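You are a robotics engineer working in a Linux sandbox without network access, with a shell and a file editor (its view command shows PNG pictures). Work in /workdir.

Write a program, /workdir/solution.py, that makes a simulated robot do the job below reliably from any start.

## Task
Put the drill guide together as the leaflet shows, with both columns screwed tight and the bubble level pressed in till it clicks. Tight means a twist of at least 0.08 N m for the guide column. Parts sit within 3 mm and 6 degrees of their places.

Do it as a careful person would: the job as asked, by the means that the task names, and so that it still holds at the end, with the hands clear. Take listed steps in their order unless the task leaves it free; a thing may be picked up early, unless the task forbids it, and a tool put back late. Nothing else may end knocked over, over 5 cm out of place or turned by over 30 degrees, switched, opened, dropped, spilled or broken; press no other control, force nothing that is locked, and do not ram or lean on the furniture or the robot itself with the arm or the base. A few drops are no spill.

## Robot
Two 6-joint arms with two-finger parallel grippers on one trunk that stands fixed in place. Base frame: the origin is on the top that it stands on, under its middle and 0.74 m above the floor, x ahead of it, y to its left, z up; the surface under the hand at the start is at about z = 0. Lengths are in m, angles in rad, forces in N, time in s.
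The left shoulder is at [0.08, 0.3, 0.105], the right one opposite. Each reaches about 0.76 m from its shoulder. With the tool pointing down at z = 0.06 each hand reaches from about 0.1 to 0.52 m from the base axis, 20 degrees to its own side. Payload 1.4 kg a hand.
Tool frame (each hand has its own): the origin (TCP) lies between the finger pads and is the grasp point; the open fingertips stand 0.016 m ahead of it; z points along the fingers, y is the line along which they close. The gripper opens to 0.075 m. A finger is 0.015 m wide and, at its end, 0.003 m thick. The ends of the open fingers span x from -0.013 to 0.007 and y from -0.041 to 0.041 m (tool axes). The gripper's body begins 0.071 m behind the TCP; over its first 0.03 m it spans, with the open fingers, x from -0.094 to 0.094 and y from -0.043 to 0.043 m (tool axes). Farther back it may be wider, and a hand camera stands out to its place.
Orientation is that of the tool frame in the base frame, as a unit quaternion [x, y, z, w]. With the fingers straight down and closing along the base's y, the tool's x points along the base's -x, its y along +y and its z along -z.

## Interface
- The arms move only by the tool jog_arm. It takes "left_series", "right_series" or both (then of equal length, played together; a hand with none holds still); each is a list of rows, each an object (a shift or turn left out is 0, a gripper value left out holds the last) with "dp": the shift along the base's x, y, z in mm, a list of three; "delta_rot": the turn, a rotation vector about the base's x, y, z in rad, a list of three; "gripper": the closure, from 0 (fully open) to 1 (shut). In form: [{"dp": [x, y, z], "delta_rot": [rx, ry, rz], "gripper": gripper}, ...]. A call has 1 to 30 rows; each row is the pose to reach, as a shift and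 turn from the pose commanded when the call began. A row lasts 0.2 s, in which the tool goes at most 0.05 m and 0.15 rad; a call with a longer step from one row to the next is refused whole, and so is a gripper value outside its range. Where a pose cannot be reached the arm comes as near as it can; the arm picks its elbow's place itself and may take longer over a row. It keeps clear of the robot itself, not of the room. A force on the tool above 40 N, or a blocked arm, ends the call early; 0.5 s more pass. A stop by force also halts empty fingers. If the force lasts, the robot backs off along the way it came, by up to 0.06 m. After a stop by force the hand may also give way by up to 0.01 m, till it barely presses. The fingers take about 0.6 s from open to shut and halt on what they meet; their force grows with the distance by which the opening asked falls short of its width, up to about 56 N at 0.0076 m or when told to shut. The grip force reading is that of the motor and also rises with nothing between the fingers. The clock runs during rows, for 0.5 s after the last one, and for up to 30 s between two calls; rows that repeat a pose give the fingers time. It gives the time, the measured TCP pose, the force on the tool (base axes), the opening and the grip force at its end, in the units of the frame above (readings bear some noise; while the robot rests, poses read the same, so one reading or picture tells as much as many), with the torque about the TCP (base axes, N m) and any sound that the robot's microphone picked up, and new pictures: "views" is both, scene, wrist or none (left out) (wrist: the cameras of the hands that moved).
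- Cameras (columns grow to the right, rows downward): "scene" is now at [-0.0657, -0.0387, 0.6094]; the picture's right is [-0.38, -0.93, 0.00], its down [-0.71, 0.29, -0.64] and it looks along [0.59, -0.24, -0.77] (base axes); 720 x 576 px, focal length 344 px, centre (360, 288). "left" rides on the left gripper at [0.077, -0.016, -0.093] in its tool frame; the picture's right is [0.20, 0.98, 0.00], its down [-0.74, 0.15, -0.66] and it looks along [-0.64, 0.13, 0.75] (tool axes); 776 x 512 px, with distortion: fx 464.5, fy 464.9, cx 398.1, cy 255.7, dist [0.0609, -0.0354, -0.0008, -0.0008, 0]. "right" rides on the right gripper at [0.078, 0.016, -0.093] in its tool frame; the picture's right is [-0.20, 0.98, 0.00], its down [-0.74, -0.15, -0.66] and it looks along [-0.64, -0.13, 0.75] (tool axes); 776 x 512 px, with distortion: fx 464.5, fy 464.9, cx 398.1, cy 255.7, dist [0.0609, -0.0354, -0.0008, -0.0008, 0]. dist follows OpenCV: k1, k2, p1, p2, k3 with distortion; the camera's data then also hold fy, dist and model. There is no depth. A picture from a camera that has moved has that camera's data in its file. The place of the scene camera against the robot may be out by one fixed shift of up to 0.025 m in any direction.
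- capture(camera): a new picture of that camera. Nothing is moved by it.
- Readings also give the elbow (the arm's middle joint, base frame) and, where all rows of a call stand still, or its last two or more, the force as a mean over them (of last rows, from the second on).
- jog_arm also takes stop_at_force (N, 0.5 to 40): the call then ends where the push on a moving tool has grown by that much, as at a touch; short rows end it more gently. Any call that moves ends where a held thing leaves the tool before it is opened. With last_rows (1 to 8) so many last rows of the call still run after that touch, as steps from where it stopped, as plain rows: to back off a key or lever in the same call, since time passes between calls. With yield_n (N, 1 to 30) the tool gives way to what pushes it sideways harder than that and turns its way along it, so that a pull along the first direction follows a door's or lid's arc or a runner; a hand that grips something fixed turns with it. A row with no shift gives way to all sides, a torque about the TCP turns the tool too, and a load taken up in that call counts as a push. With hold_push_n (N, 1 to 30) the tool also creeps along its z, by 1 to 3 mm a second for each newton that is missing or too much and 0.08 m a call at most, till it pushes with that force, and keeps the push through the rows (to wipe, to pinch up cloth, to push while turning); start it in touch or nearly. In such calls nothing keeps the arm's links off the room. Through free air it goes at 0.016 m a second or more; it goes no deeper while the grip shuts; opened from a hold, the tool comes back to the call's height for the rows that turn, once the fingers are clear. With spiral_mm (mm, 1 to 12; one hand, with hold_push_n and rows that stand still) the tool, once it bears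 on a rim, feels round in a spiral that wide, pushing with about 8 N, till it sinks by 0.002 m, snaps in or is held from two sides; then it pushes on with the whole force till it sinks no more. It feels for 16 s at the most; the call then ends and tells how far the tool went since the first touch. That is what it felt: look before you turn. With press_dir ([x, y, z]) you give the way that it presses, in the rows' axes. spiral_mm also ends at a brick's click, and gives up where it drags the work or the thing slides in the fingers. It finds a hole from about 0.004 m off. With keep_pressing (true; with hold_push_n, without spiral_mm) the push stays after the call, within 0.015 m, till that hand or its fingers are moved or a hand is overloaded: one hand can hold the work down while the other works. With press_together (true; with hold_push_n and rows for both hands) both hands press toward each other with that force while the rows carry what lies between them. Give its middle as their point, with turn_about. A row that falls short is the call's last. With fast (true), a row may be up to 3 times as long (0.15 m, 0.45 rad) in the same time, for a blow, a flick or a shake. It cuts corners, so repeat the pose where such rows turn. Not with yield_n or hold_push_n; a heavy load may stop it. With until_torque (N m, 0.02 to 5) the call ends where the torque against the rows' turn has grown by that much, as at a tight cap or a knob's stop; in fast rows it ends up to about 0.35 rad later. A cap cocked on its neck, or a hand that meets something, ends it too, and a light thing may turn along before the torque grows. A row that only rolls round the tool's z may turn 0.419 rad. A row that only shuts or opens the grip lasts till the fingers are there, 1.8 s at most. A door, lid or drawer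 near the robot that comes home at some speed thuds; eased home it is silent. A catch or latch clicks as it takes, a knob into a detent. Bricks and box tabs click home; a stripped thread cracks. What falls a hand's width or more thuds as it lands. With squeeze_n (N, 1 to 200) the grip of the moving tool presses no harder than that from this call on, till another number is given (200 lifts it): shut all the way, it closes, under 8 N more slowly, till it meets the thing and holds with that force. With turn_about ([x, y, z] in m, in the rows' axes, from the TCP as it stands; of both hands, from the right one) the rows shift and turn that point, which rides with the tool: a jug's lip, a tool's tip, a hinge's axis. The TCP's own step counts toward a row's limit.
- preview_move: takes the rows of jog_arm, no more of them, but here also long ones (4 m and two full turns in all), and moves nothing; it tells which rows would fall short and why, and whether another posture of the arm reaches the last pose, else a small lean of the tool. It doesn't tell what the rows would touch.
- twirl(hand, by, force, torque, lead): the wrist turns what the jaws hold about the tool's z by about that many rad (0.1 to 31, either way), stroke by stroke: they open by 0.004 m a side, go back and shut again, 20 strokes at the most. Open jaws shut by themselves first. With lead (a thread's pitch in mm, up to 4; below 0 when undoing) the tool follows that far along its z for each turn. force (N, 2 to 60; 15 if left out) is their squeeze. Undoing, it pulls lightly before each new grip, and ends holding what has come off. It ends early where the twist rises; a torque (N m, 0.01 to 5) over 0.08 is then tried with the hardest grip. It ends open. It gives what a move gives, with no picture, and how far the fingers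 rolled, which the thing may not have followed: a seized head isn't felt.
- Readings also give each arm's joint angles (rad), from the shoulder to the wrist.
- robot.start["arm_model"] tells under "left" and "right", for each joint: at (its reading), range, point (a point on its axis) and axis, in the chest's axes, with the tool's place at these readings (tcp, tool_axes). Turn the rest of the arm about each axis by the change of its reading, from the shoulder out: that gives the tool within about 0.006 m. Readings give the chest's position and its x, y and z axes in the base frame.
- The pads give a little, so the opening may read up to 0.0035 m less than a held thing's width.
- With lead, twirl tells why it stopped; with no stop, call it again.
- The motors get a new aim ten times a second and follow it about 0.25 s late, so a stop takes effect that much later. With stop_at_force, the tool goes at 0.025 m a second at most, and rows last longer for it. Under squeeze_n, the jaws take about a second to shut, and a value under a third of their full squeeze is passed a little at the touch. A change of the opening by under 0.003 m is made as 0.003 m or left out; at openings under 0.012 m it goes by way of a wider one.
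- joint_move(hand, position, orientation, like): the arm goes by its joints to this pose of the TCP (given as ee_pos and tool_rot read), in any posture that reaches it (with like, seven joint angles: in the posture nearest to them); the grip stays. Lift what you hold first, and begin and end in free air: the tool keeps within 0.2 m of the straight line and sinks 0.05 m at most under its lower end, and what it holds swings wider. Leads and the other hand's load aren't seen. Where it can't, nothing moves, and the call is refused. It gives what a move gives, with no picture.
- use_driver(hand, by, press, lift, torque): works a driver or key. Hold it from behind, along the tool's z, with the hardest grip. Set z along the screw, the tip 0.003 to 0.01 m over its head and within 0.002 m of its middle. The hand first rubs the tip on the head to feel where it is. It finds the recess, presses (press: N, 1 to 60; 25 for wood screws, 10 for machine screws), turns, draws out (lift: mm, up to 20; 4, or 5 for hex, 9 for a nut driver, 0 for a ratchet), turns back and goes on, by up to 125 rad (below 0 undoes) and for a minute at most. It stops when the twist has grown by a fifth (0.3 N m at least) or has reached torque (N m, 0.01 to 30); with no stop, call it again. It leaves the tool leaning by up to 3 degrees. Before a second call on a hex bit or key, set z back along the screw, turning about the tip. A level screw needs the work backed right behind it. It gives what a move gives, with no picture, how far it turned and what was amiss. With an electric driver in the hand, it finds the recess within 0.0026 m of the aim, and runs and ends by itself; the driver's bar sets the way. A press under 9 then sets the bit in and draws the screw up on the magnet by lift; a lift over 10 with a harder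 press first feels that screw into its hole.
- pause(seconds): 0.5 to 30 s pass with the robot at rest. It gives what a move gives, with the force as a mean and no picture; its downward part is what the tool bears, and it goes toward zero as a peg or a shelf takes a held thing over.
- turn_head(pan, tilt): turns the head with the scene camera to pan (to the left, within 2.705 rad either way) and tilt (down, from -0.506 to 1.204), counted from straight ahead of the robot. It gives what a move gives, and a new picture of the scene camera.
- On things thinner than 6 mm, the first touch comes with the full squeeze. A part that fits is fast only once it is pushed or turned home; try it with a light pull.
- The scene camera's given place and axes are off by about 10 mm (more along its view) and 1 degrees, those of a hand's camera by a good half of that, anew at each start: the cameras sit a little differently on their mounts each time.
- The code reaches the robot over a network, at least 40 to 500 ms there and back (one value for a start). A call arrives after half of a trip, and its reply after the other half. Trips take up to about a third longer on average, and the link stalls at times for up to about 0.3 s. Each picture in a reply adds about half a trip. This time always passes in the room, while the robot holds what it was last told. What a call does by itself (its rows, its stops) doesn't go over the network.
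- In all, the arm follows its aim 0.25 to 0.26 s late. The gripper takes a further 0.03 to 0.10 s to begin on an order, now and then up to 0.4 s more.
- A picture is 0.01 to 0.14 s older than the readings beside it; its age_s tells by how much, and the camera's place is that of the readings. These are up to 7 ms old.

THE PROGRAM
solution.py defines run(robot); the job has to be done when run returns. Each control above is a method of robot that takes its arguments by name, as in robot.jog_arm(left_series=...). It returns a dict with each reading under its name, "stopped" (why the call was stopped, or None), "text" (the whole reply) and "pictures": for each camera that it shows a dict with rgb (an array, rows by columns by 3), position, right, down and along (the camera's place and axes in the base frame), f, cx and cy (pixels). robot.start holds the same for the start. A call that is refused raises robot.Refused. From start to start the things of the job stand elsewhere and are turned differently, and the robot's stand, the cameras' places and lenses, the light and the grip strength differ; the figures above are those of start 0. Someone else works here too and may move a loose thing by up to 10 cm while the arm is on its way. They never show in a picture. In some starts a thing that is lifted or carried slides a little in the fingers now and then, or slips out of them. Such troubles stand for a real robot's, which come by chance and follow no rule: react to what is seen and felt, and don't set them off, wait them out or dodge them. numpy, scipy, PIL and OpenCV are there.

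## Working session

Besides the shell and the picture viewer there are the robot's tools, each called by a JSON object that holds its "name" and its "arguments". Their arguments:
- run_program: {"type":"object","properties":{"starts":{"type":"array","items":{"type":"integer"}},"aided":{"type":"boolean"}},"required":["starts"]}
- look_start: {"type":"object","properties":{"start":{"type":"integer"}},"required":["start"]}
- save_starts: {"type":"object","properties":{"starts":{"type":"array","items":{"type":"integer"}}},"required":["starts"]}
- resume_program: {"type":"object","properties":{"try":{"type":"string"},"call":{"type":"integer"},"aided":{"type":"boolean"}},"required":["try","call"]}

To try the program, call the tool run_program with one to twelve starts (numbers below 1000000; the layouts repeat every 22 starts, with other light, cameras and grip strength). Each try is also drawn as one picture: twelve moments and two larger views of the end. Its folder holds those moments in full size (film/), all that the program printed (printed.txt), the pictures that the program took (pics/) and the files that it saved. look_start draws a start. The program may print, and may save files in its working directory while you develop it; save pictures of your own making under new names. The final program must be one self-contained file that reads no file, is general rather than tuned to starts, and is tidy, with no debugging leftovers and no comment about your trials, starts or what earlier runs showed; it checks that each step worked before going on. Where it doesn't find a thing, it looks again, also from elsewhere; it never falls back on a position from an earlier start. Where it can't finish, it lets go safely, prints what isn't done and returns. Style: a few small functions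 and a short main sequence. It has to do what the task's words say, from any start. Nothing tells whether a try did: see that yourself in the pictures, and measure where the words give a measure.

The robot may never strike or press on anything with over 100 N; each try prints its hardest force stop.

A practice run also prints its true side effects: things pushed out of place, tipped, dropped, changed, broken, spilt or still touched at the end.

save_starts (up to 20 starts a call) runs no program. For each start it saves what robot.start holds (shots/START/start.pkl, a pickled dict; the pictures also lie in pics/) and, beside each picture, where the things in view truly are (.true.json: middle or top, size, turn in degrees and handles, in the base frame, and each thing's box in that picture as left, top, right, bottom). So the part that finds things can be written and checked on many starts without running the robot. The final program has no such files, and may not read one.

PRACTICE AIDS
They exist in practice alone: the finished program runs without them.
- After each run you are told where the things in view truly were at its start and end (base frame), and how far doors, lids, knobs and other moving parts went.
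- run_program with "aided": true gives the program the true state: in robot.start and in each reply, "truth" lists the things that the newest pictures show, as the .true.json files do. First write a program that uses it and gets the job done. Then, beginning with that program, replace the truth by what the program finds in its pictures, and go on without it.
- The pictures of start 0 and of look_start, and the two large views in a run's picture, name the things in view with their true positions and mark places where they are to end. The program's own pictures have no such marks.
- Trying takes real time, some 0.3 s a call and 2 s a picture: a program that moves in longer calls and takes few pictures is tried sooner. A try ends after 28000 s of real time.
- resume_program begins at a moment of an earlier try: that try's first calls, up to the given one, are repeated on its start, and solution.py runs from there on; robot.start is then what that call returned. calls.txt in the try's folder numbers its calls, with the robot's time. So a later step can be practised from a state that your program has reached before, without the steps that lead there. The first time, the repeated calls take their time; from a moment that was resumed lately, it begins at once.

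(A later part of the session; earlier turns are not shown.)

View /tmp/m.jpg

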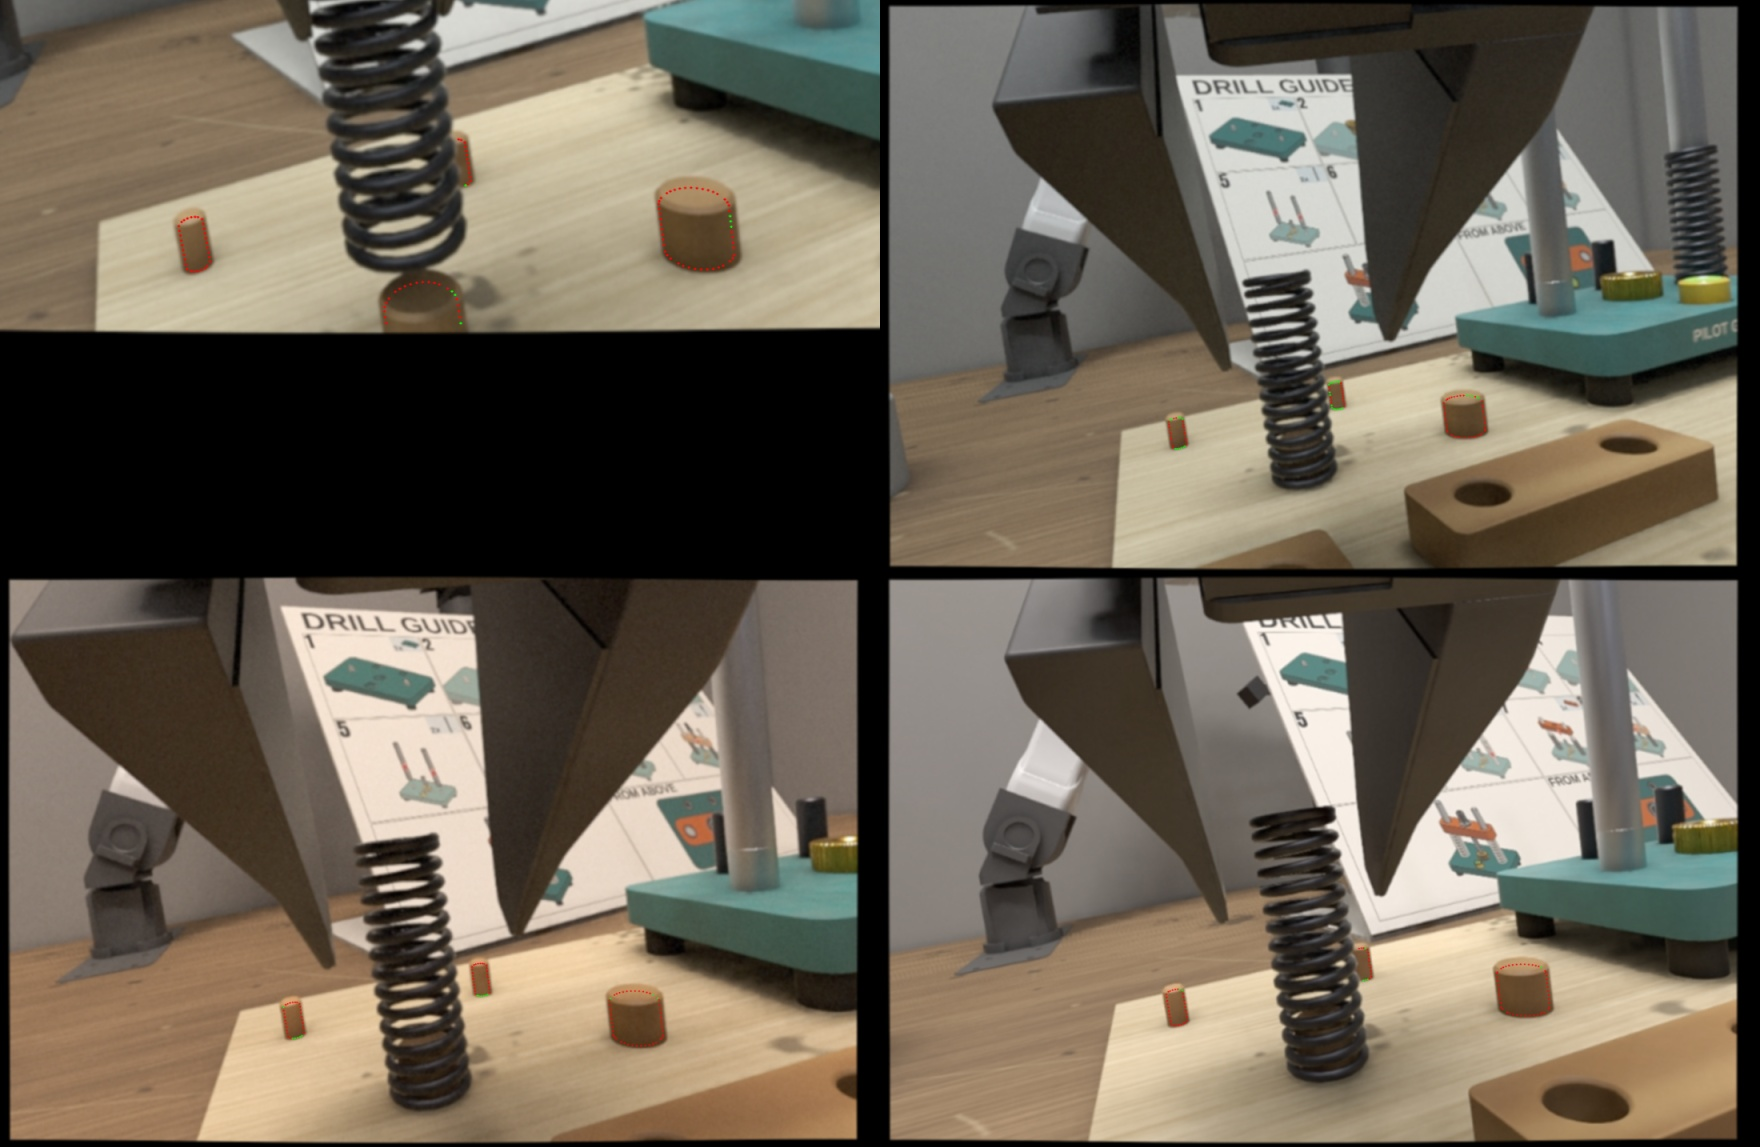

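```bash
cd /workdir && ls -la . src dev && cat b.sh && wc -l src/*.py
```

```text
.:
total 104
drwxr-xr-x  9 agent agent  4096 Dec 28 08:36 .
drwxr-xr-x 22 root  root   4096 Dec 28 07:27 ..
drwxr-xr-x  2 agent agent  4096 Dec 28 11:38 __pycache__
-rwxr-xr-x  1 agent agent   150 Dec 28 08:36 b.sh
drwxr-xr-x  2 agent agent  4096 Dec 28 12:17 dev
drwxr-xr-x  2 agent agent  4096 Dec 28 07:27 pics
drwxr-xr-x 46 agent agent  4096 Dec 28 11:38 runs
drwxr-xr-x 26 agent agent  4096 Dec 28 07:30 shots
-rw-r--r--  1 agent agent 53506 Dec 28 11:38 solution.py
drwxr-xr-x  2 agent agent  4096 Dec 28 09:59 src
drwxr-xr-x  3 agent agent  4096 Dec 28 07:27 start0

dev:
total 2952
drwxr-xr-x 2 agent agent    4096 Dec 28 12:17 .
drwxr-xr-x 9 agent agent    4096 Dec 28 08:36 ..
-rw-r--r-- 1 agent agent     912 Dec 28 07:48 armerr.py
-rw-r--r-- 1 agent agent    2250 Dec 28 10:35 calib.pkl
-rw-r--r-- 1 agent agent    5968 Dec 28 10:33 calib.py
-rw-r--r-- 1 agent agent     655 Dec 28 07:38 crop.py
-rw-r--r-- 1 agent agent    3081 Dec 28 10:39 dbg.py
-rw-r--r-- 1 agent agent    1695 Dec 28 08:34 dims.py
-rw-r--r-- 1 agent agent     818 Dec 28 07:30 e1.py
-rw-r--r-- 1 agent agent    1439 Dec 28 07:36 e2.py
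-rw-r--r-- 1 agent agent     780 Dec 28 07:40 e3.py
-rw-r--r-- 1 agent agent    1608 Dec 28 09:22 env.py
-rw-r--r-- 1 agent agent    3334 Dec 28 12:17 errmodel.py
-rw-r--r-- 1 agent agent    1795 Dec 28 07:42 fing.pkl
-rw-r--r-- 1 agent agent    1233 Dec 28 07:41 fing.py
-rw-r--r-- 1 agent agent    3630 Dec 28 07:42 fing2.py
-rw-r--r-- 1 agent agent    4679 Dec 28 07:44 fit.py
-rw-r--r-- 1 agent agent    6503 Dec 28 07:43 geo.py
-rw-r--r-- 1 agent agent    1551 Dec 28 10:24 held.py
-rw-r--r-- 1 agent agent    1547 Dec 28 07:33 kin.py
-rw-r--r-- 1 agent agent    2452 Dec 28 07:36 lib0.py
-rw-r--r-- 1 agent agent 2736798 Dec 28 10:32 m1.png
-rw-r--r-- 1 agent agent     690 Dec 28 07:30 mont.py
-rw-r--r-- 1 agent agent     771 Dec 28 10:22 moves.py
-rw-r--r-- 1 agent agent  120701 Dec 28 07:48 poses.pkl
-rw-r--r-- 1 agent agent     637 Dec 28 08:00 r1.py
-rw-r--r-- 1 agent agent     960 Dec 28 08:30 r2.py
-rw-r--r-- 1 agent agent     528 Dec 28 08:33 r3.py
-rw-r--r-- 1 agent agent     946 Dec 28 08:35 r4.py
-rw-r--r-- 1 agent agent    1904 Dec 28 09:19 r5.py
-rw-r--r-- 1 agent agent    1273 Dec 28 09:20 r6.py
-rw-r--r-- 1 agent agent    1501 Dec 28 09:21 r7.py
-rw-r--r-- 1 agent agent     943 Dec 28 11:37 sum.py
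-rw-r--r-- 1 agent agent    1570 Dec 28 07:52 t1.py
-rw-r--r-- 1 agent agent     429 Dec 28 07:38 vl.py
-rw-r--r-- 1 agent agent    1813 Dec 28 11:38 x1.py
-rw-r--r-- 1 agent agent    1082 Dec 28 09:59 x2.py
-rw-r--r-- 1 agent agent     306 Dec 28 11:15 x3.py

src:
total 68
drwxr-xr-x 2 agent agent  4096 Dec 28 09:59 .
drwxr-xr-x 9 agent agent  4096 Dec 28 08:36 ..
-rw-r--r-- 1 agent agent  2277 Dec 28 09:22 a_geom.py
-rw-r--r-- 1 agent agent  8300 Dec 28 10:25 b_shapes.py
-rw-r--r-- 1 agent agent  3011 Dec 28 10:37 c_kit.py
-rw-r--r-- 1 agent agent  9431 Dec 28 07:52 d_vision.py
-rw-r--r-- 1 agent agent  6490 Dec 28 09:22 e_arm.py
-rw-r--r-- 1 agent agent  7205 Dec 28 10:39 f_cell.py
-rw-r--r-- 1 agent agent 10816 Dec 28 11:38 g_steps.py
#!/bin/bash
# dev build: b.sh dev/xN.py
cd /workdir && cat src/[a-y]_*.py dev/dbg.py dev/x1.py "$@" > solution.py && python -m py_compile solution.py
   80 src/a_geom.py
  168 src/b_shapes.py
   51 src/c_kit.py
  161 src/d_vision.py
  135 src/e_arm.py
  144 src/f_cell.py
  263 src/g_steps.py
 1002 total
```

```bash
cd /workdir && cat src/a_geom.py src/b_shapes.py src/c_kit.py
```

```text
"""Puts the drill guide together with the right arm, guided by its hand camera.

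Each picture is matched with a model of the kit, edge by edge. That gives the true pose of the
hand, of the parts and of the part in the fingers, so every move is aimed by what is seen.
"""
from collections import namedtuple

import cv2
import numpy as np
from scipy.spatial.transform import Rotation

MM = 0.001
DEG = np.pi / 180
UP = np.array([0.0, 0.0, 1.0])


class Trouble(Exception):
    """A step cannot be finished."""


# ---------------------------------------------------------------- poses

def rotation(vector):
    return cv2.Rodrigues(np.asarray(vector, float))[0]


def rotvec(matrix):
    return Rotation.from_matrix(matrix).as_rotvec()


def pose(place=(0, 0, 0), turn=np.eye(3)):
    result = np.eye(4)
    result[:3, :3], result[:3, 3] = turn, place
    return result


def upright(x, y, z, yaw=0.0):
    return pose((x, y, z), rotation(yaw * UP))


def inverse(frame):
    return pose(-frame[:3, :3].T @ frame[:3, 3], frame[:3, :3].T)


def carry(frame, points):
    return np.asarray(points) @ frame[:3, :3].T + frame[:3, 3]


def unit(vectors):
    return vectors / (np.linalg.norm(vectors, axis=-1, keepdims=True) + 1e-12)


def heading(frame):
    return np.arctan2(frame[1, 0], frame[0, 0])


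def between(start, end, share):
    """The pose at a share of the straight way from start to end."""
    turn = rotation(share * rotvec(end[:3, :3] @ start[:3, :3].T))
    return pose(start[:3, 3] + share * (end[:3, 3] - start[:3, 3]), turn @ start[:3, :3])


def apart(start, end):
    """The distance and the angle between two poses."""
    cosine = (np.trace(end[:3, :3] @ start[:3, :3].T) - 1) / 2
    return np.linalg.norm(end[:3, 3] - start[:3, 3]), np.arccos(np.clip(cosine, -1, 1))


def line(start, end, stride):
    """Poses along the straight way, the end included."""
    distance, angle = apart(start, end)
    count = int(max(distance / stride, angle / min(0.12, 6 * stride))) + 1
    return [between(start, end, k / count) for k in range(1, count + 1)]


def aim(azimuth, lean):
    """Tool axes: fingers down, leaned towards the azimuth, closing level and across it."""
    return rotation(azimuth * UP) @ rotation((0, -lean, 0)) @ np.diag([-1.0, 1.0, -1.0])


# ---------------------------------------------------------------- shapes

# How the colour changes from inside a part to outside it; zero allows any change.
DARK, PALE, ANY = (0.58, 0.58, 0.58), (-0.58, -0.58, -0.58), (0.0, 0.0, 0.0)
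TEAL, ORANGE, YELLOW = (0.85, -0.35, -0.35), (-0.6, 0.55, 0.55), (-0.4, -0.3, 0.9)


def edge_rows(points, along, outward, tint, comb=0.0):
    """Edge samples, one per row: point, tangent, outward direction, tint, coil pitch."""
    columns = [np.broadcast_to(c, points.shape) for c in (points, along, outward, tint)]
    return np.hstack(columns + [np.full((len(points), 1), comb)])


class Block:
    """An upright prism with rounded corners, given in mm; a rod if it is all corner."""

    def __init__(self, radius, low, high, tint, at=(0, 0), half=None, bevel=0.0, comb=0.0, gap=3.0):
        self.radius, self.low, self.high = radius * MM, low * MM, high * MM
        self.tint, self.bevel, self.comb, self.gap = tint, bevel * MM, comb * MM, gap * MM
        self.at = np.array(at) * MM
        self.core = np.array(half or (radius, radius)) * MM - self.radius
        self.rim, self.out = self.trace()
        angles = np.arange(24) * np.pi / 12
        walls = np.c_[np.cos(angles), np.sin(angles)]
        self.faces = np.r_[np.c_[walls, np.zeros(24)], [UP, -UP]]
        self.extent = np.r_[walls @ self.at + np.abs(walls) @ self.core + self.radius, self.high, -self.low]

    def trace(self):
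        """Points round the prism and their outward normals."""
        count = 4 * max(4, int(np.ceil(np.pi / 2 * self.radius / self.gap))) if self.radius else 0
        angles = (np.arange(count) + 0.5) * 2 * np.pi / max(count, 1)
        out = [np.c_[np.cos(angles), np.sin(angles)]]
        rim = [np.sign(out[0]) * self.core + self.radius * out[0]]
        for normal in np.r_[np.eye(2), -np.eye(2)]:
            span = np.abs(normal[::-1]) * self.core
            count = int(2 * span.max() / self.gap)
            steps = (np.arange(count)[:, None] + 0.5) * 2 / max(count, 1) - 1
            rim.append(normal * (self.core + self.radius) + steps * span)
            out.append(np.tile(normal, (count, 1)))
        return [np.pad(np.vstack(rows), ((0, 0), (0, 1))) for rows in ([r + self.at for r in rim], out)]

    def edges(self, eye):
        """The outline seen from the eye, and the creases of an unbevelled block."""
        rows = [self.sides(eye)]
        along = np.cross(UP, self.out)
        for height, sign in ((self.high, 1), (self.low, -1)):
            points = self.rim + height * UP
            front = ((eye - points) * self.out).sum(1)
            above = sign * (eye[2] - height)
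            flat = (np.abs(front) > abs(above))[:, None]
            points = points - self.bevel * np.where(flat, self.out, sign * UP)
            outward = unit(self.out + sign * UP)
            rows.append(edge_rows(points, along, outward, self.tint)[(front > 0) != (above > 0)])
            if above > 0 and not self.bevel:
                rows.append(edge_rows(points, along, outward, ANY)[front > 0])
        return np.vstack(rows)

    def sides(self, eye):
        count = max(2, int((self.high - self.low) / self.gap))
        heights = np.linspace(self.low + self.bevel + MM, self.high - self.bevel - MM, count)
        rows = []
        for sign in (1, -1):
            centre = self.at
            for _ in range(3):
                sight = eye[:2] - centre
                graze = np.arccos(min(0.99, self.radius / np.linalg.norm(sight)))
                angle = np.arctan2(sight[1], sight[0]) + sign * graze
                normal = np.array([np.cos(angle), np.sin(angle), 0.0])
                centre = self.at + np.sign(normal[:2]) * self.core
            foot = np.r_[centre, 0] + self.radius * normal
            rows.append(edge_rows(foot + heights[:, None] * UP, UP, normal, self.tint, self.comb))
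        return np.vstack(rows)

    def hides(self, eye, points, margin):
        """Whether the block, grown by the margin, lies between the eye and each point."""
        room = self.extent + margin - self.faces @ eye
        rate = (points - eye) @ self.faces.T
        cross = room / np.where(np.abs(rate) < 1e-9, 1e-9, rate)
        enter = np.where(rate < -1e-9, cross, 0).max(1)
        return enter < np.where(rate < -1e-9, 1, cross).min(1)

    def distance(self, points):
        level = np.linalg.norm(np.maximum(np.abs(points[:, :2] - self.at) - self.core, 0), axis=1) - self.radius
        upward = np.maximum(points[:, 2] - self.high, self.low - points[:, 2])
        return np.where((level > 0) & (upward > 0), np.hypot(level, upward), np.maximum(level, upward))


class Hole(Block):
    """The bevelled mouth of a bore in a top face."""

    def __init__(self, radius, height, at=(0, 0), bevel=0.8):
        super().__init__(radius, height - bevel, height, DARK, at, bevel=bevel, gap=2.0)

    def edges(self, eye):
        above = eye[2] - self.high
        front = ((eye - self.rim) * self.out).sum(1)
        points = self.rim + np.where((front > above)[:, None], self.high * UP + self.bevel * self.out, self.low * UP)
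        steep = above > 0.2 * np.linalg.norm(eye[:2] - self.at)
        return edge_rows(points, np.cross(UP, self.out), self.out, DARK)[:len(points) * steep]


class Body:
    """Something rigid, with its pose in its parent's frame."""

    def __init__(self, name, parent=None, local=np.eye(4), blocks=(), holes=()):
        self.name, self.parent, self.local = name, parent, local.copy()
        self.blocks, self.holes = blocks, holes

    @property
    def world(self):
        return self.parent.world @ self.local if self.parent else self.local

    def chain(self):
        return [self] + (self.parent.chain() if self.parent else [])

    def attach(self, parent, world=None):
        world = self.world if world is None else world
        self.parent, self.local = parent, inverse(parent.world) @ world if parent else world

    def edges(self, eye):
        """Edge samples in the body's frame that its own blocks leave in view."""
        rows = np.vstack([block.edges(eye) for block in self.blocks])
        for block in self.blocks:
            rows = rows[~block.hides(eye, rows[:, :3], -0.5 * MM - block.bevel / 2)]
        return np.vstack([rows] + [hole.edges(eye) for hole in self.holes])

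    def distance(self, points):
        points = carry(inverse(self.world), points)
        return np.min([block.distance(points) for block in self.blocks], axis=0)

    def skin(self):
        """Points all over the body's walls, in its own frame."""
        return np.vstack([block.rim[::int(7 * MM / block.gap)] + height * UP for block in self.blocks
                          for height in np.linspace(block.low, block.high, 2 + int(100 * (block.high - block.low)))])


class Fingers(Body):
    """Both fingers, in the tool's frame."""

    # outer root, outer knee, outer tip, near and far corner of the pad's tip, far and near corner of its root
    CORNERS = MM * np.array([[6.1, 23.9, -51.5], [6.1, 7.5, -12.4], [5.9, 2.7, 15.6], [4.9, 0.1, 15.5],
                             [-7.6, -0.4, 13.1], [-57.6, 2.7, -43.1], [4.7, 2.7, -50.9]])
    ROOT = MM * np.array([[10, 0, -62], [10, 28, -62], [-70, 0, -62], [-50, 28, -62], [10, 28, -48]])
    width = 0.075

    def placed(self, points, side):
        return (points + (0, self.width / 2, 0)) * (1, side, 1)

    def hulls(self):
        parts = self.CORNERS[1:5], np.r_[self.CORNERS[[0, 1, 3, 4, 5, 6]], self.ROOT]
        return [self.placed(part, side) for part in parts for side in (1, -1)]

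    def edges(self, eye):
        rows = []
        for side in (1, -1):
            corners = self.placed(self.CORNERS, side)
            lines = [(0, 1, 14), (1, 2, 6), (2, 3, 2)]
            if side * eye[1] < self.width / 2 - 4 * MM:
                lines += [(3, 4, 4), (4, 5, 16)]
            for first, last, count in lines:
                start, along = corners[first], corners[last] - corners[first]
                outward = unit(np.cross(along, start - eye))
                outward *= np.sign(outward @ (start - corners.mean(0)))
                points = start + np.linspace(0.12, 0.88, count)[:, None] * along
                rows.append(edge_rows(points, unit(along), outward, DARK))
        return np.vstack(rows)


# ---------------------------------------------------------------- the kit (mm)

BOARD_TOP, PLATE_TOP, STUD_TOP, LEAFLET_FOOT = 12, 30.1, 41.7, 140
STUDS, PIN_HOLES, RECESS = ((48, 0), (-48, 0)), ((24, 36), (-24, 36)), (0, -34)

SHAPES = {
    "board": ([Block(0, 1.4, BOARD_TOP, PALE, half=(250, 110), gap=6),
               Block(3.2, BOARD_TOP, 19.9, DARK, (-215, -62), (17, 17)),
               Block(3.2, BOARD_TOP, 25.7, DARK, (-140, -62), (38, 13))], []),
    "base": ([Block(10.3, 14.4, PLATE_TOP, TEAL, half=(75, 50))]
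             + [Block(4, PLATE_TOP, STUD_TOP, ANY, at, bevel=0.9) for at in STUDS],
             [Hole(9.4, PLATE_TOP, at, 0.5) for at in ((0, 0), RECESS)]
             + [Hole(6.25, PLATE_TOP, at, 0.5) for at in PIN_HOLES]),
    "bushing": ([Block(9, 0, 15, YELLOW, bevel=1.0, gap=2), Block(12.85, 15, 27.2, YELLOW, bevel=0.8, gap=2)],
                [Hole(4.5, 27.2, bevel=1.75)]),
    "pin": ([Block(5.9, 0, 42.2, DARK, bevel=1.15, gap=1.5)], []),
    "level": ([Block(8.9, 0, 15.4, YELLOW, bevel=0.9, gap=1.5)], []),
    "column": ([Block(8, 0, 150.2, ANY, bevel=0.5, gap=2)], []),
    "spring": ([Block(11.4, 0.6, 69.6, DARK, bevel=0.8, comb=5.5, gap=2)], []),
    "carriage": ([Block(12.6, 0.3, 24, ORANGE, half=(66, 19))], [Hole(8.4, 24, at, 1.3) for at in STUDS + ((0, 0),)]),
    "stand": ([Block(25.9, 0, 62, ANY)], []),
    "spindle": ([Block(4, 0, 62, DARK, bevel=2.0, gap=2), Block(8, 62, 91, ANY, bevel=0.8, gap=2),
                 Block(14, 91, 99, DARK, bevel=0.8, gap=2), Block(10.2, 95, 126.5, DARK, bevel=0.8, gap=6)], []),
}

# Where the parts are packed on the board: only the places to look at first.
PACKING = {"base": [(0, 30, 12)], "bushing": [(-215, -62, 12)], "pin": [(-117, -62, 12), (-163, -62, 12)],
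           "level": [(140, -68, 12)], "column": [(-150, 65, 12), (-225, 65, 12)],
           "spring": [(-123, 2, 12), (-188, 2, 12)], "carriage": [(180, -12, 12)],
           "stand": [(200, 68, 12)], "spindle": [(200, 68, 16)]}


class Kit:
    """The board and all the parts."""

    def __init__(self):
        self.board = Body("board", None, np.eye(4), *SHAPES["board"])
        self.parts = {name: [Body(name, self.board, pose(np.array(at) * MM), *SHAPES[name]) for at in places]
                      for name, places in PACKING.items()}
        self.base = self.parts["base"][0]
        self.bodies = [self.board] + [part for parts in self.parts.values() for part in parts]

    def clearance(self, tools, spheres, ignore=()):
        """For each tool pose, the gap from the spheres to the table, the leaflet's side and the bodies."""
        tools = np.array(tools)
        points = (spheres[:, :3] @ tools[:, :3, :3].transpose(0, 2, 1) + tools[:, None, :3, 3]).reshape(-1, 3)
        _, y, z = carry(inverse(self.board.world), points).T
        gaps = [z, LEAFLET_FOOT * MM + 0.36 * z - y] + [b.distance(points) for b in self.bodies if b not in ignore]
        return (np.min(gaps, axis=0).reshape(len(tools), -1) - spheres[:, 3]).min(1)
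```

```bash
cd /workdir && cat src/d_vision.py src/e_arm.py
```

```text
# ---------------------------------------------------------------- seeing

def sample(image, pixels):
    pixels = pixels.astype(np.float32)
    return cv2.remap(image, pixels[..., 0], pixels[..., 1], cv2.INTER_LINEAR, borderMode=cv2.BORDER_REPLICATE)


def doubt(tilt, yaw, across, height):
    """How far a pose may be off: about its x, y and z in degrees, then along them in mm."""
    return np.array([tilt * DEG, tilt * DEG, yaw * DEG, across * MM, across * MM, height * MM]) + 1e-7


class View:
    """An undistorted picture of the hand camera, and the fitting of bodies to it."""

    def __init__(self, picture, camera, fingers):
        self.camera, self.fingers = camera, fingers
        self.focal = np.array([picture["f"], picture.get("fy", picture["f"])])
        self.centre = np.array([picture["cx"], picture["cy"]])
        lens = np.array([[self.focal[0], 0, self.centre[0]], [0, self.focal[1], self.centre[1]], [0, 0, 1]])
        bend = np.array(picture.get("dist", np.zeros(5)))
        rgb = cv2.undistort(picture["rgb"], lens, bend)
        self.rgb = cv2.GaussianBlur(rgb.astype(np.float32), (0, 0), 0.7)
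        self.frame = (cv2.undistort(np.full(rgb.shape[:2], 255, np.uint8), lens, bend) == 255).astype(np.uint8)
        self.frame = cv2.erode(self.frame, np.ones((9, 9)), borderValue=0)
        self.frame[-50:] = 0
        self.clear = self.frame * (1 - self.finger_mask())
        self.support = {}

    def project(self, points):
        return np.clip(points[..., :2] / np.maximum(points[..., 2:], MM) * self.focal + self.centre, -5000, 5000)

    def finger_mask(self):
        mask = np.zeros_like(self.frame)
        for hull in self.fingers.hulls():
            pixels = self.project(carry(inverse(self.camera.local), hull))
            cv2.fillConvexPoly(mask, cv2.convexHull(np.int32(np.round(pixels))), 1)
        return cv2.dilate(mask, np.ones((7, 7)))

    def outline(self, body, others):
        """The body's edge samples that are in sight."""
        eye = self.camera.world[:3, 3]
        rows = body.edges(carry(inverse(body.world), eye))
        if not len(rows):
            return rows
        points = carry(inverse(self.camera.world) @ body.world, rows[:, :3])
        free = self.frame if body is self.fingers else self.clear
        rows = rows[(points[:, 2] > 0.02) & (sample(free, self.project(points)[None])[0] > 0)]
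        for other in others:
            if other is not body and len(rows):
                into = inverse(other.world)
                points = carry(into @ body.world, rows[:, :3])
                margin = -0.7 * MM if other.name in ("board", "base") else 0.7 * MM
                rows = rows[~np.any([b.hides(carry(into, eye), points, margin) for b in other.blocks], axis=0)]
        return rows

    def pixels(self, body, rows):
        """Where edge samples lie in the picture, their outward normals, and pixels per metre along them."""
        to_camera = inverse(self.camera.world) @ body.world
        pixels, ahead, outside = (self.project(carry(to_camera, rows[:, :3] + 1e-4 * step))
                                  for step in (0, rows[:, 3:6], rows[:, 6:9]))
        normals = unit((ahead - pixels)[:, ::-1] * (1, -1))
        normals *= np.where(((outside - pixels) * normals).sum(1) < 0, -1, 1)[:, None]
        return pixels, normals, np.linalg.norm(ahead - pixels, axis=1) * 1e4

    def match(self, body, rows, reach):
        """The nearest fitting edge across each sample: its pixel, the normal and a weight."""
        pixels, normals, scale = self.pixels(body, rows)
        steps = np.arange(-reach - 2, reach + 2.1, 0.5)
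        line = pixels[:, None] + normals[:, None] * steps[None, :, None]
        along = normals[:, None, ::-1] * (1, -1)
        if rows[:, 12].any():
            pitch = (rows[:, 12] * scale)[:, None, None]
            profile = np.min([sample(self.rgb, line + k * pitch * along) for k in np.linspace(-0.5, 0.5, 9)], axis=0)
        else:
            profile = np.mean([sample(self.rgb, line + k * along) for k in (-1.5, 0, 1.5)], axis=0)
        change, steps = profile[:, 2:] - profile[:, :-2], steps[1:-1]
        tinted = np.maximum(np.einsum("ijk,ik->ij", change, rows[:, 9:12]), 0)
        slope = np.where(rows[:, 9:12].any(1)[:, None], tinted, np.linalg.norm(change, axis=2))
        peaks = (slope[:, 1:-1] >= slope[:, :-2]) & (slope[:, 1:-1] > slope[:, 2:])
        best = (slope[:, 1:-1] * peaks * np.exp(-0.5 * (steps[1:-1] / reach) ** 2)).argmax(1) + 1
        index = np.arange(len(rows))
        before, top, after = (slope[index, best + k] for k in (-1, 0, 1))
        offset = steps[best] + np.clip(0.25 * (before - after) / np.minimum(before - 2 * top + after, -1e-6), -1, 1)
        contrast = top * peaks[index, best - 1] / (profile[index, best + 1].mean(1) + 20)
        return pixels + normals * offset[:, None], normals, np.clip((contrast - 0.02) / 0.08, 0, 1)

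    def misfit(self, body, rows, found, normals, movers):
        """Each sample's distance from its edge in pixels, and how it changes as the movers move."""
        points = carry(body.world, rows[:, :3])
        seen = carry(inverse(self.camera.world), points)
        error = ((self.project(seen) - found) * normals).sum(1)
        pull = normals * self.focal / seen[:, 2:]
        pull = np.c_[pull, -(pull * seen[:, :2]).sum(1) / seen[:, 2]] @ self.camera.world[:3, :3].T
        rates = np.zeros((len(rows), 6 * len(movers)))
        for k, mover in enumerate(movers):
            sign = (mover in body.chain()) - (mover in self.camera.chain())
            if sign:
                local = pull @ mover.world[:3, :3]
                rates[:, 6 * k:6 * k + 6] = sign * np.c_[np.cross(carry(inverse(mover.world), points), local), local]
        return error, rates

    def fit(self, bodies, doubts, reaches, others=None):
        """Moves the doubted bodies so that the edges of the bodies lie on those of the picture."""
        others = bodies if others is None else others
        movers = list(doubts)
        start = [mover.local for mover in movers]
        prior = np.concatenate([doubts[mover] for mover in movers]) ** -2
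        shift = np.zeros(len(prior))
        for reach in reaches:
            outlines = [(body, self.outline(body, others)) for body in bodies]
            matches = [(body, rows, *self.match(body, rows, reach)) for body, rows in outlines if len(rows)]
            spread = max(0.6, reach / 4)
            for _ in range(4):
                stiffness, push = np.diag(prior), prior * shift
                for body, rows, found, normals, weight in matches:
                    error, rates = self.misfit(body, rows, found, normals, movers)
                    weight = weight / (spread ** 2 + error ** 2) / (1 + (error / spread / 3) ** 2) / 3
                    stiffness = stiffness + rates.T @ (rates * weight[:, None])
                    push = push + rates.T @ (error * weight)
                shift = shift - np.linalg.solve(stiffness, push)
                for mover, local, step in zip(movers, start, shift.reshape(-1, 6)):
                    mover.local = local @ pose(step[3:], rotation(step[:3]))
        self.support.update({body: (0, 0.0) for body in bodies})
        for body, rows, found, normals, weight in matches:
            hits = (np.abs(self.misfit(body, rows, found, normals, [])[0]) < 1.2) & (weight > 0.1)
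            self.support[body] = len(rows), hits.mean()

    def shows(self, body, share=0.55):
        count, hits = self.support.get(body, (0, 0.0))
        return count >= 15 and hits >= share

    def scan(self, body, others, span, yaws=(0.0,), step=3 * MM):
        """The level pose near the body's own at which its outline best parts the colours, and that score."""
        tint = np.array(body.blocks[0].tint, np.float32)
        shade = cv2.GaussianBlur(np.log(self.rgb + 12) @ tint, (0, 0), 1.5)
        eye, to_camera = self.camera.world[:3, 3], inverse(self.camera.world)
        ticks = np.arange(-int(span / step), int(span / step) + 1) * step
        shifts = np.stack(np.meshgrid(ticks, ticks, [0.0]), -1).reshape(-1, 3)
        tiles = np.round(shifts / 0.04)
        best = -np.inf, body.world
        for yaw in yaws:
            for tile in np.unique(tiles, axis=0):
                turned = body.world @ upright(0, 0, 0, yaw)
                near = shifts[(tiles == tile).all(1)]
                rows = body.edges(carry(inverse(turned), eye - near.mean(0)))
                rows = rows[(rows[:, 9:12].astype(np.float32) == tint).all(1)]
                rows = rows[::max(1, len(rows) // 60)]
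                points, along = carry(turned, rows[:, :3]), rows[:, 3:6] @ turned[:3, :3].T
                across = unit(np.cross(along, points + near.mean(0) - eye))
                across *= np.sign((across * (rows[:, 6:9] @ turned[:3, :3].T)).sum(1))[:, None]
                inside, outside = (self.project(carry(to_camera, points + side * step * across + near[:, None]))
                                   for side in (-0.8, 0.8))
                seen = sample(self.clear, inside) * sample(self.clear, outside)
                gain = np.clip((sample(shade, outside) - sample(shade, inside)) / 0.35, -0.5, 1) * seen
                score = gain.sum(1) / (0.6 * seen.sum(1) + 0.4 * len(rows))
                if score.max() > best[0]:
                    best = score.max(), pose(near[score.argmax()]) @ turned
        return best


# ---------------------------------------------------------------- the arm

JOINTS = [0, 1, 3, 4, 5, 6]
FULL_OPENING = 0.075
CAMERA_BODY = np.array([86, 16, -102]) * MM


# Slices through a finger (mm): tool z, x of its far edge, thickness.
FINGER_SLICES = ((14, -7, 3), (10, -10, 3.5), (5, -15, 4.5), (0, -19, 5.5), (-6, -25, 6.5), (-12, -30, 7.5),
                 (-20, -37, 11), (-30, -46, 15), (-40, -58, 19), (-52, -94, 24))


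def hand_spheres(opening):
    """Spheres that cover the hand, one per row: centre in the tool's frame, radius."""
    rows = [(x, side * (opening / MM + thick) / 2, z, thick / 2) for z, far, thick in FINGER_SLICES for side in (1, -1)
            for x in np.linspace(6 - thick / 2, far + thick / 2, int((6 - far) / max(thick / 2, 4)) + 1)]
    rails = [(x, y, -83, 12) for x in np.linspace(-82, 0, 8) for y in np.linspace(-33, 33, 7)]
    wrist = [(-44, 0, z, 33) for z in range(-110, -200, -20)] + [(-44, 0, -220, 50)]
    camera = [(x, 12, x / 6 - 118, 9) for x in range(-10, 70, 12)] + [(86, 16, -102, 24)]
    return np.array(rows + rails + wrist + camera) * MM


class Linkage:
    """The right arm's joints."""

    def __init__(self, start):
        model, chest = start["arm_model"]["right"], np.array(start["chest position"])
        self.zero, self.limits = np.array(model["at"])[JOINTS], np.array(model["range"])[JOINTS]
        self.points, self.axes = np.array(model["point"])[JOINTS] + chest, unit(np.array(model["axis"])[JOINTS])
        self.tool = pose(model["tcp"] + chest, Rotation.from_matrix(np.array(model["tool_axes"]).T).as_matrix())

    def forward(self, angles):
        """The tool's pose, and a point on each joint's axis with that axis."""
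        link, points, axes = np.eye(4), [], []
        for point, axis, angle in zip(self.points, self.axes, angles - self.zero):
            points.append(carry(link, point))
            axes.append(link[:3, :3] @ axis)
            turn = rotation(axis * angle)
            link = link @ pose(point - turn @ point, turn)
        return link @ self.tool, np.array(points), np.array(axes)

    def solve(self, goal, angles):
        """Joint angles for a tool pose and their least distance from a limit, below zero if out of reach."""
        for _ in range(40):
            tool, points, axes = self.forward(angles)
            error = np.r_[goal[:3, 3] - tool[:3, 3], rotvec(goal[:3, :3] @ tool[:3, :3].T)]
            if np.abs(error).max() < 1e-4:
                upper_arm = np.linspace(points[1], points[2], 20)
                room = np.linalg.norm(upper_arm - carry(tool, CAMERA_BODY), axis=1).min() - 0.04
                return angles, min(*(angles - self.limits[:, 0]), *(self.limits[:, 1] - angles), 6 * room)
            rates = np.r_[np.cross(axes, tool[:3, 3] - points).T, axes.T]
            step = np.linalg.solve(rates.T @ rates + 1e-5 * np.eye(6), rates.T @ error)
            angles = angles + step * min(1, 0.4 / np.abs(step).max())
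        return angles, -1.0


class Arm:
    """Moves the right hand. `tool` is its true pose: the reading, corrected by the latest picture."""

    def __init__(self, robot):
        self.robot, self.linkage = robot, Linkage(robot.start)
        self.tool = Body("tool")
        self.fingers = Fingers("fingers", self.tool)
        self.offset, self.skew, self.clicks = np.zeros(3), np.eye(3), 0
        self.take(robot.start)
        picture = robot.start["pictures"]["right"]
        axes = Rotation.from_matrix(np.array([picture["right"], picture["down"], picture["along"]]).T)
        self.camera = Body("camera", self.tool, inverse(self.read) @ pose(picture["position"], axes.as_matrix()))

    def take(self, reply):
        self.reply = reply
        self.read = pose(reply["right_ee_pos"], Rotation.from_quat(reply["right_tool_rot"]).as_matrix())
        self.angles = np.array(reply["right_joint angles"])[JOINTS]
        self.clicks += "snap" in reply.get("text", "")
        self.fingers.width = reply["right_width"]
        self.tool.local = pose(self.read[:3, 3] + self.offset, self.skew @ self.read[:3, :3])

    def learn(self):
        """Keeps the difference between the seen and the read pose for the moves to come."""
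        self.offset = self.tool.local[:3, 3] - self.read[:3, 3]
        self.skew = self.tool.local[:3, :3] @ self.read[:3, :3].T

    def as_read(self, goal):
        return pose(goal[:3, 3] - self.offset, self.skew.T @ goal[:3, :3])

    def picture(self):
        return View(self.robot.capture(camera="right")["pictures"]["right"], self.camera, self.fingers)

    def jog(self, rows, **options):
        self.take(self.robot.jog_arm(right_series=rows, **options))
        return not self.reply["stopped"]

    def leeway(self, goals):
        """How near the joints come to a limit at these true poses, below zero if one is out of reach."""
        angles, least = self.angles, np.inf
        for goal in goals:
            angles, margin = self.linkage.solve(self.as_read(goal), angles)
            least = min(least, margin)
            if least < 0:
                break
        return least

    def rows(self, start, poses):
        return [{"dp": list((p[:3, 3] - start[:3, 3]) / MM), "delta_rot": list(rotvec(p[:3, :3] @ start[:3, :3].T))}
                for p in poses]

    def clears_body(self, goals):
        """Whether the robot would take these true poses without meeting itself."""
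        rows = self.rows(self.read, [self.as_read(goal) for goal in goals])
        return "robot's body" not in self.robot.preview_move(right_series=rows)["text"]

    def move(self, *goals, stride=0.025, **options):
        """Takes the tool through true poses; tells whether nothing stopped it."""
        poses = [self.tool.world]
        for goal in goals:
            poses += line(poses[-1], goal, stride)
        if self.leeway(poses[1:]) < 0:
            raise Trouble("a pose is out of reach")
        poses = [self.as_read(p) for p in poses]
        for first in range(0, len(poses) - 1, 29):
            rows = self.rows(poses[first], poses[first + 1:first + 30])
            if not self.jog(rows + rows[-1:], **options):
                return False
        return True

    def shift(self, vector, **options):
        return self.move(pose(vector) @ self.tool.world, **options)

    def open(self, width):
        self.jog([{"gripper": float(np.clip(1 - width / FULL_OPENING, 0, 1))}] * 2)

    def grip(self, force):
        self.jog([{"gripper": 1.0}] * 4, squeeze_n=force)
```

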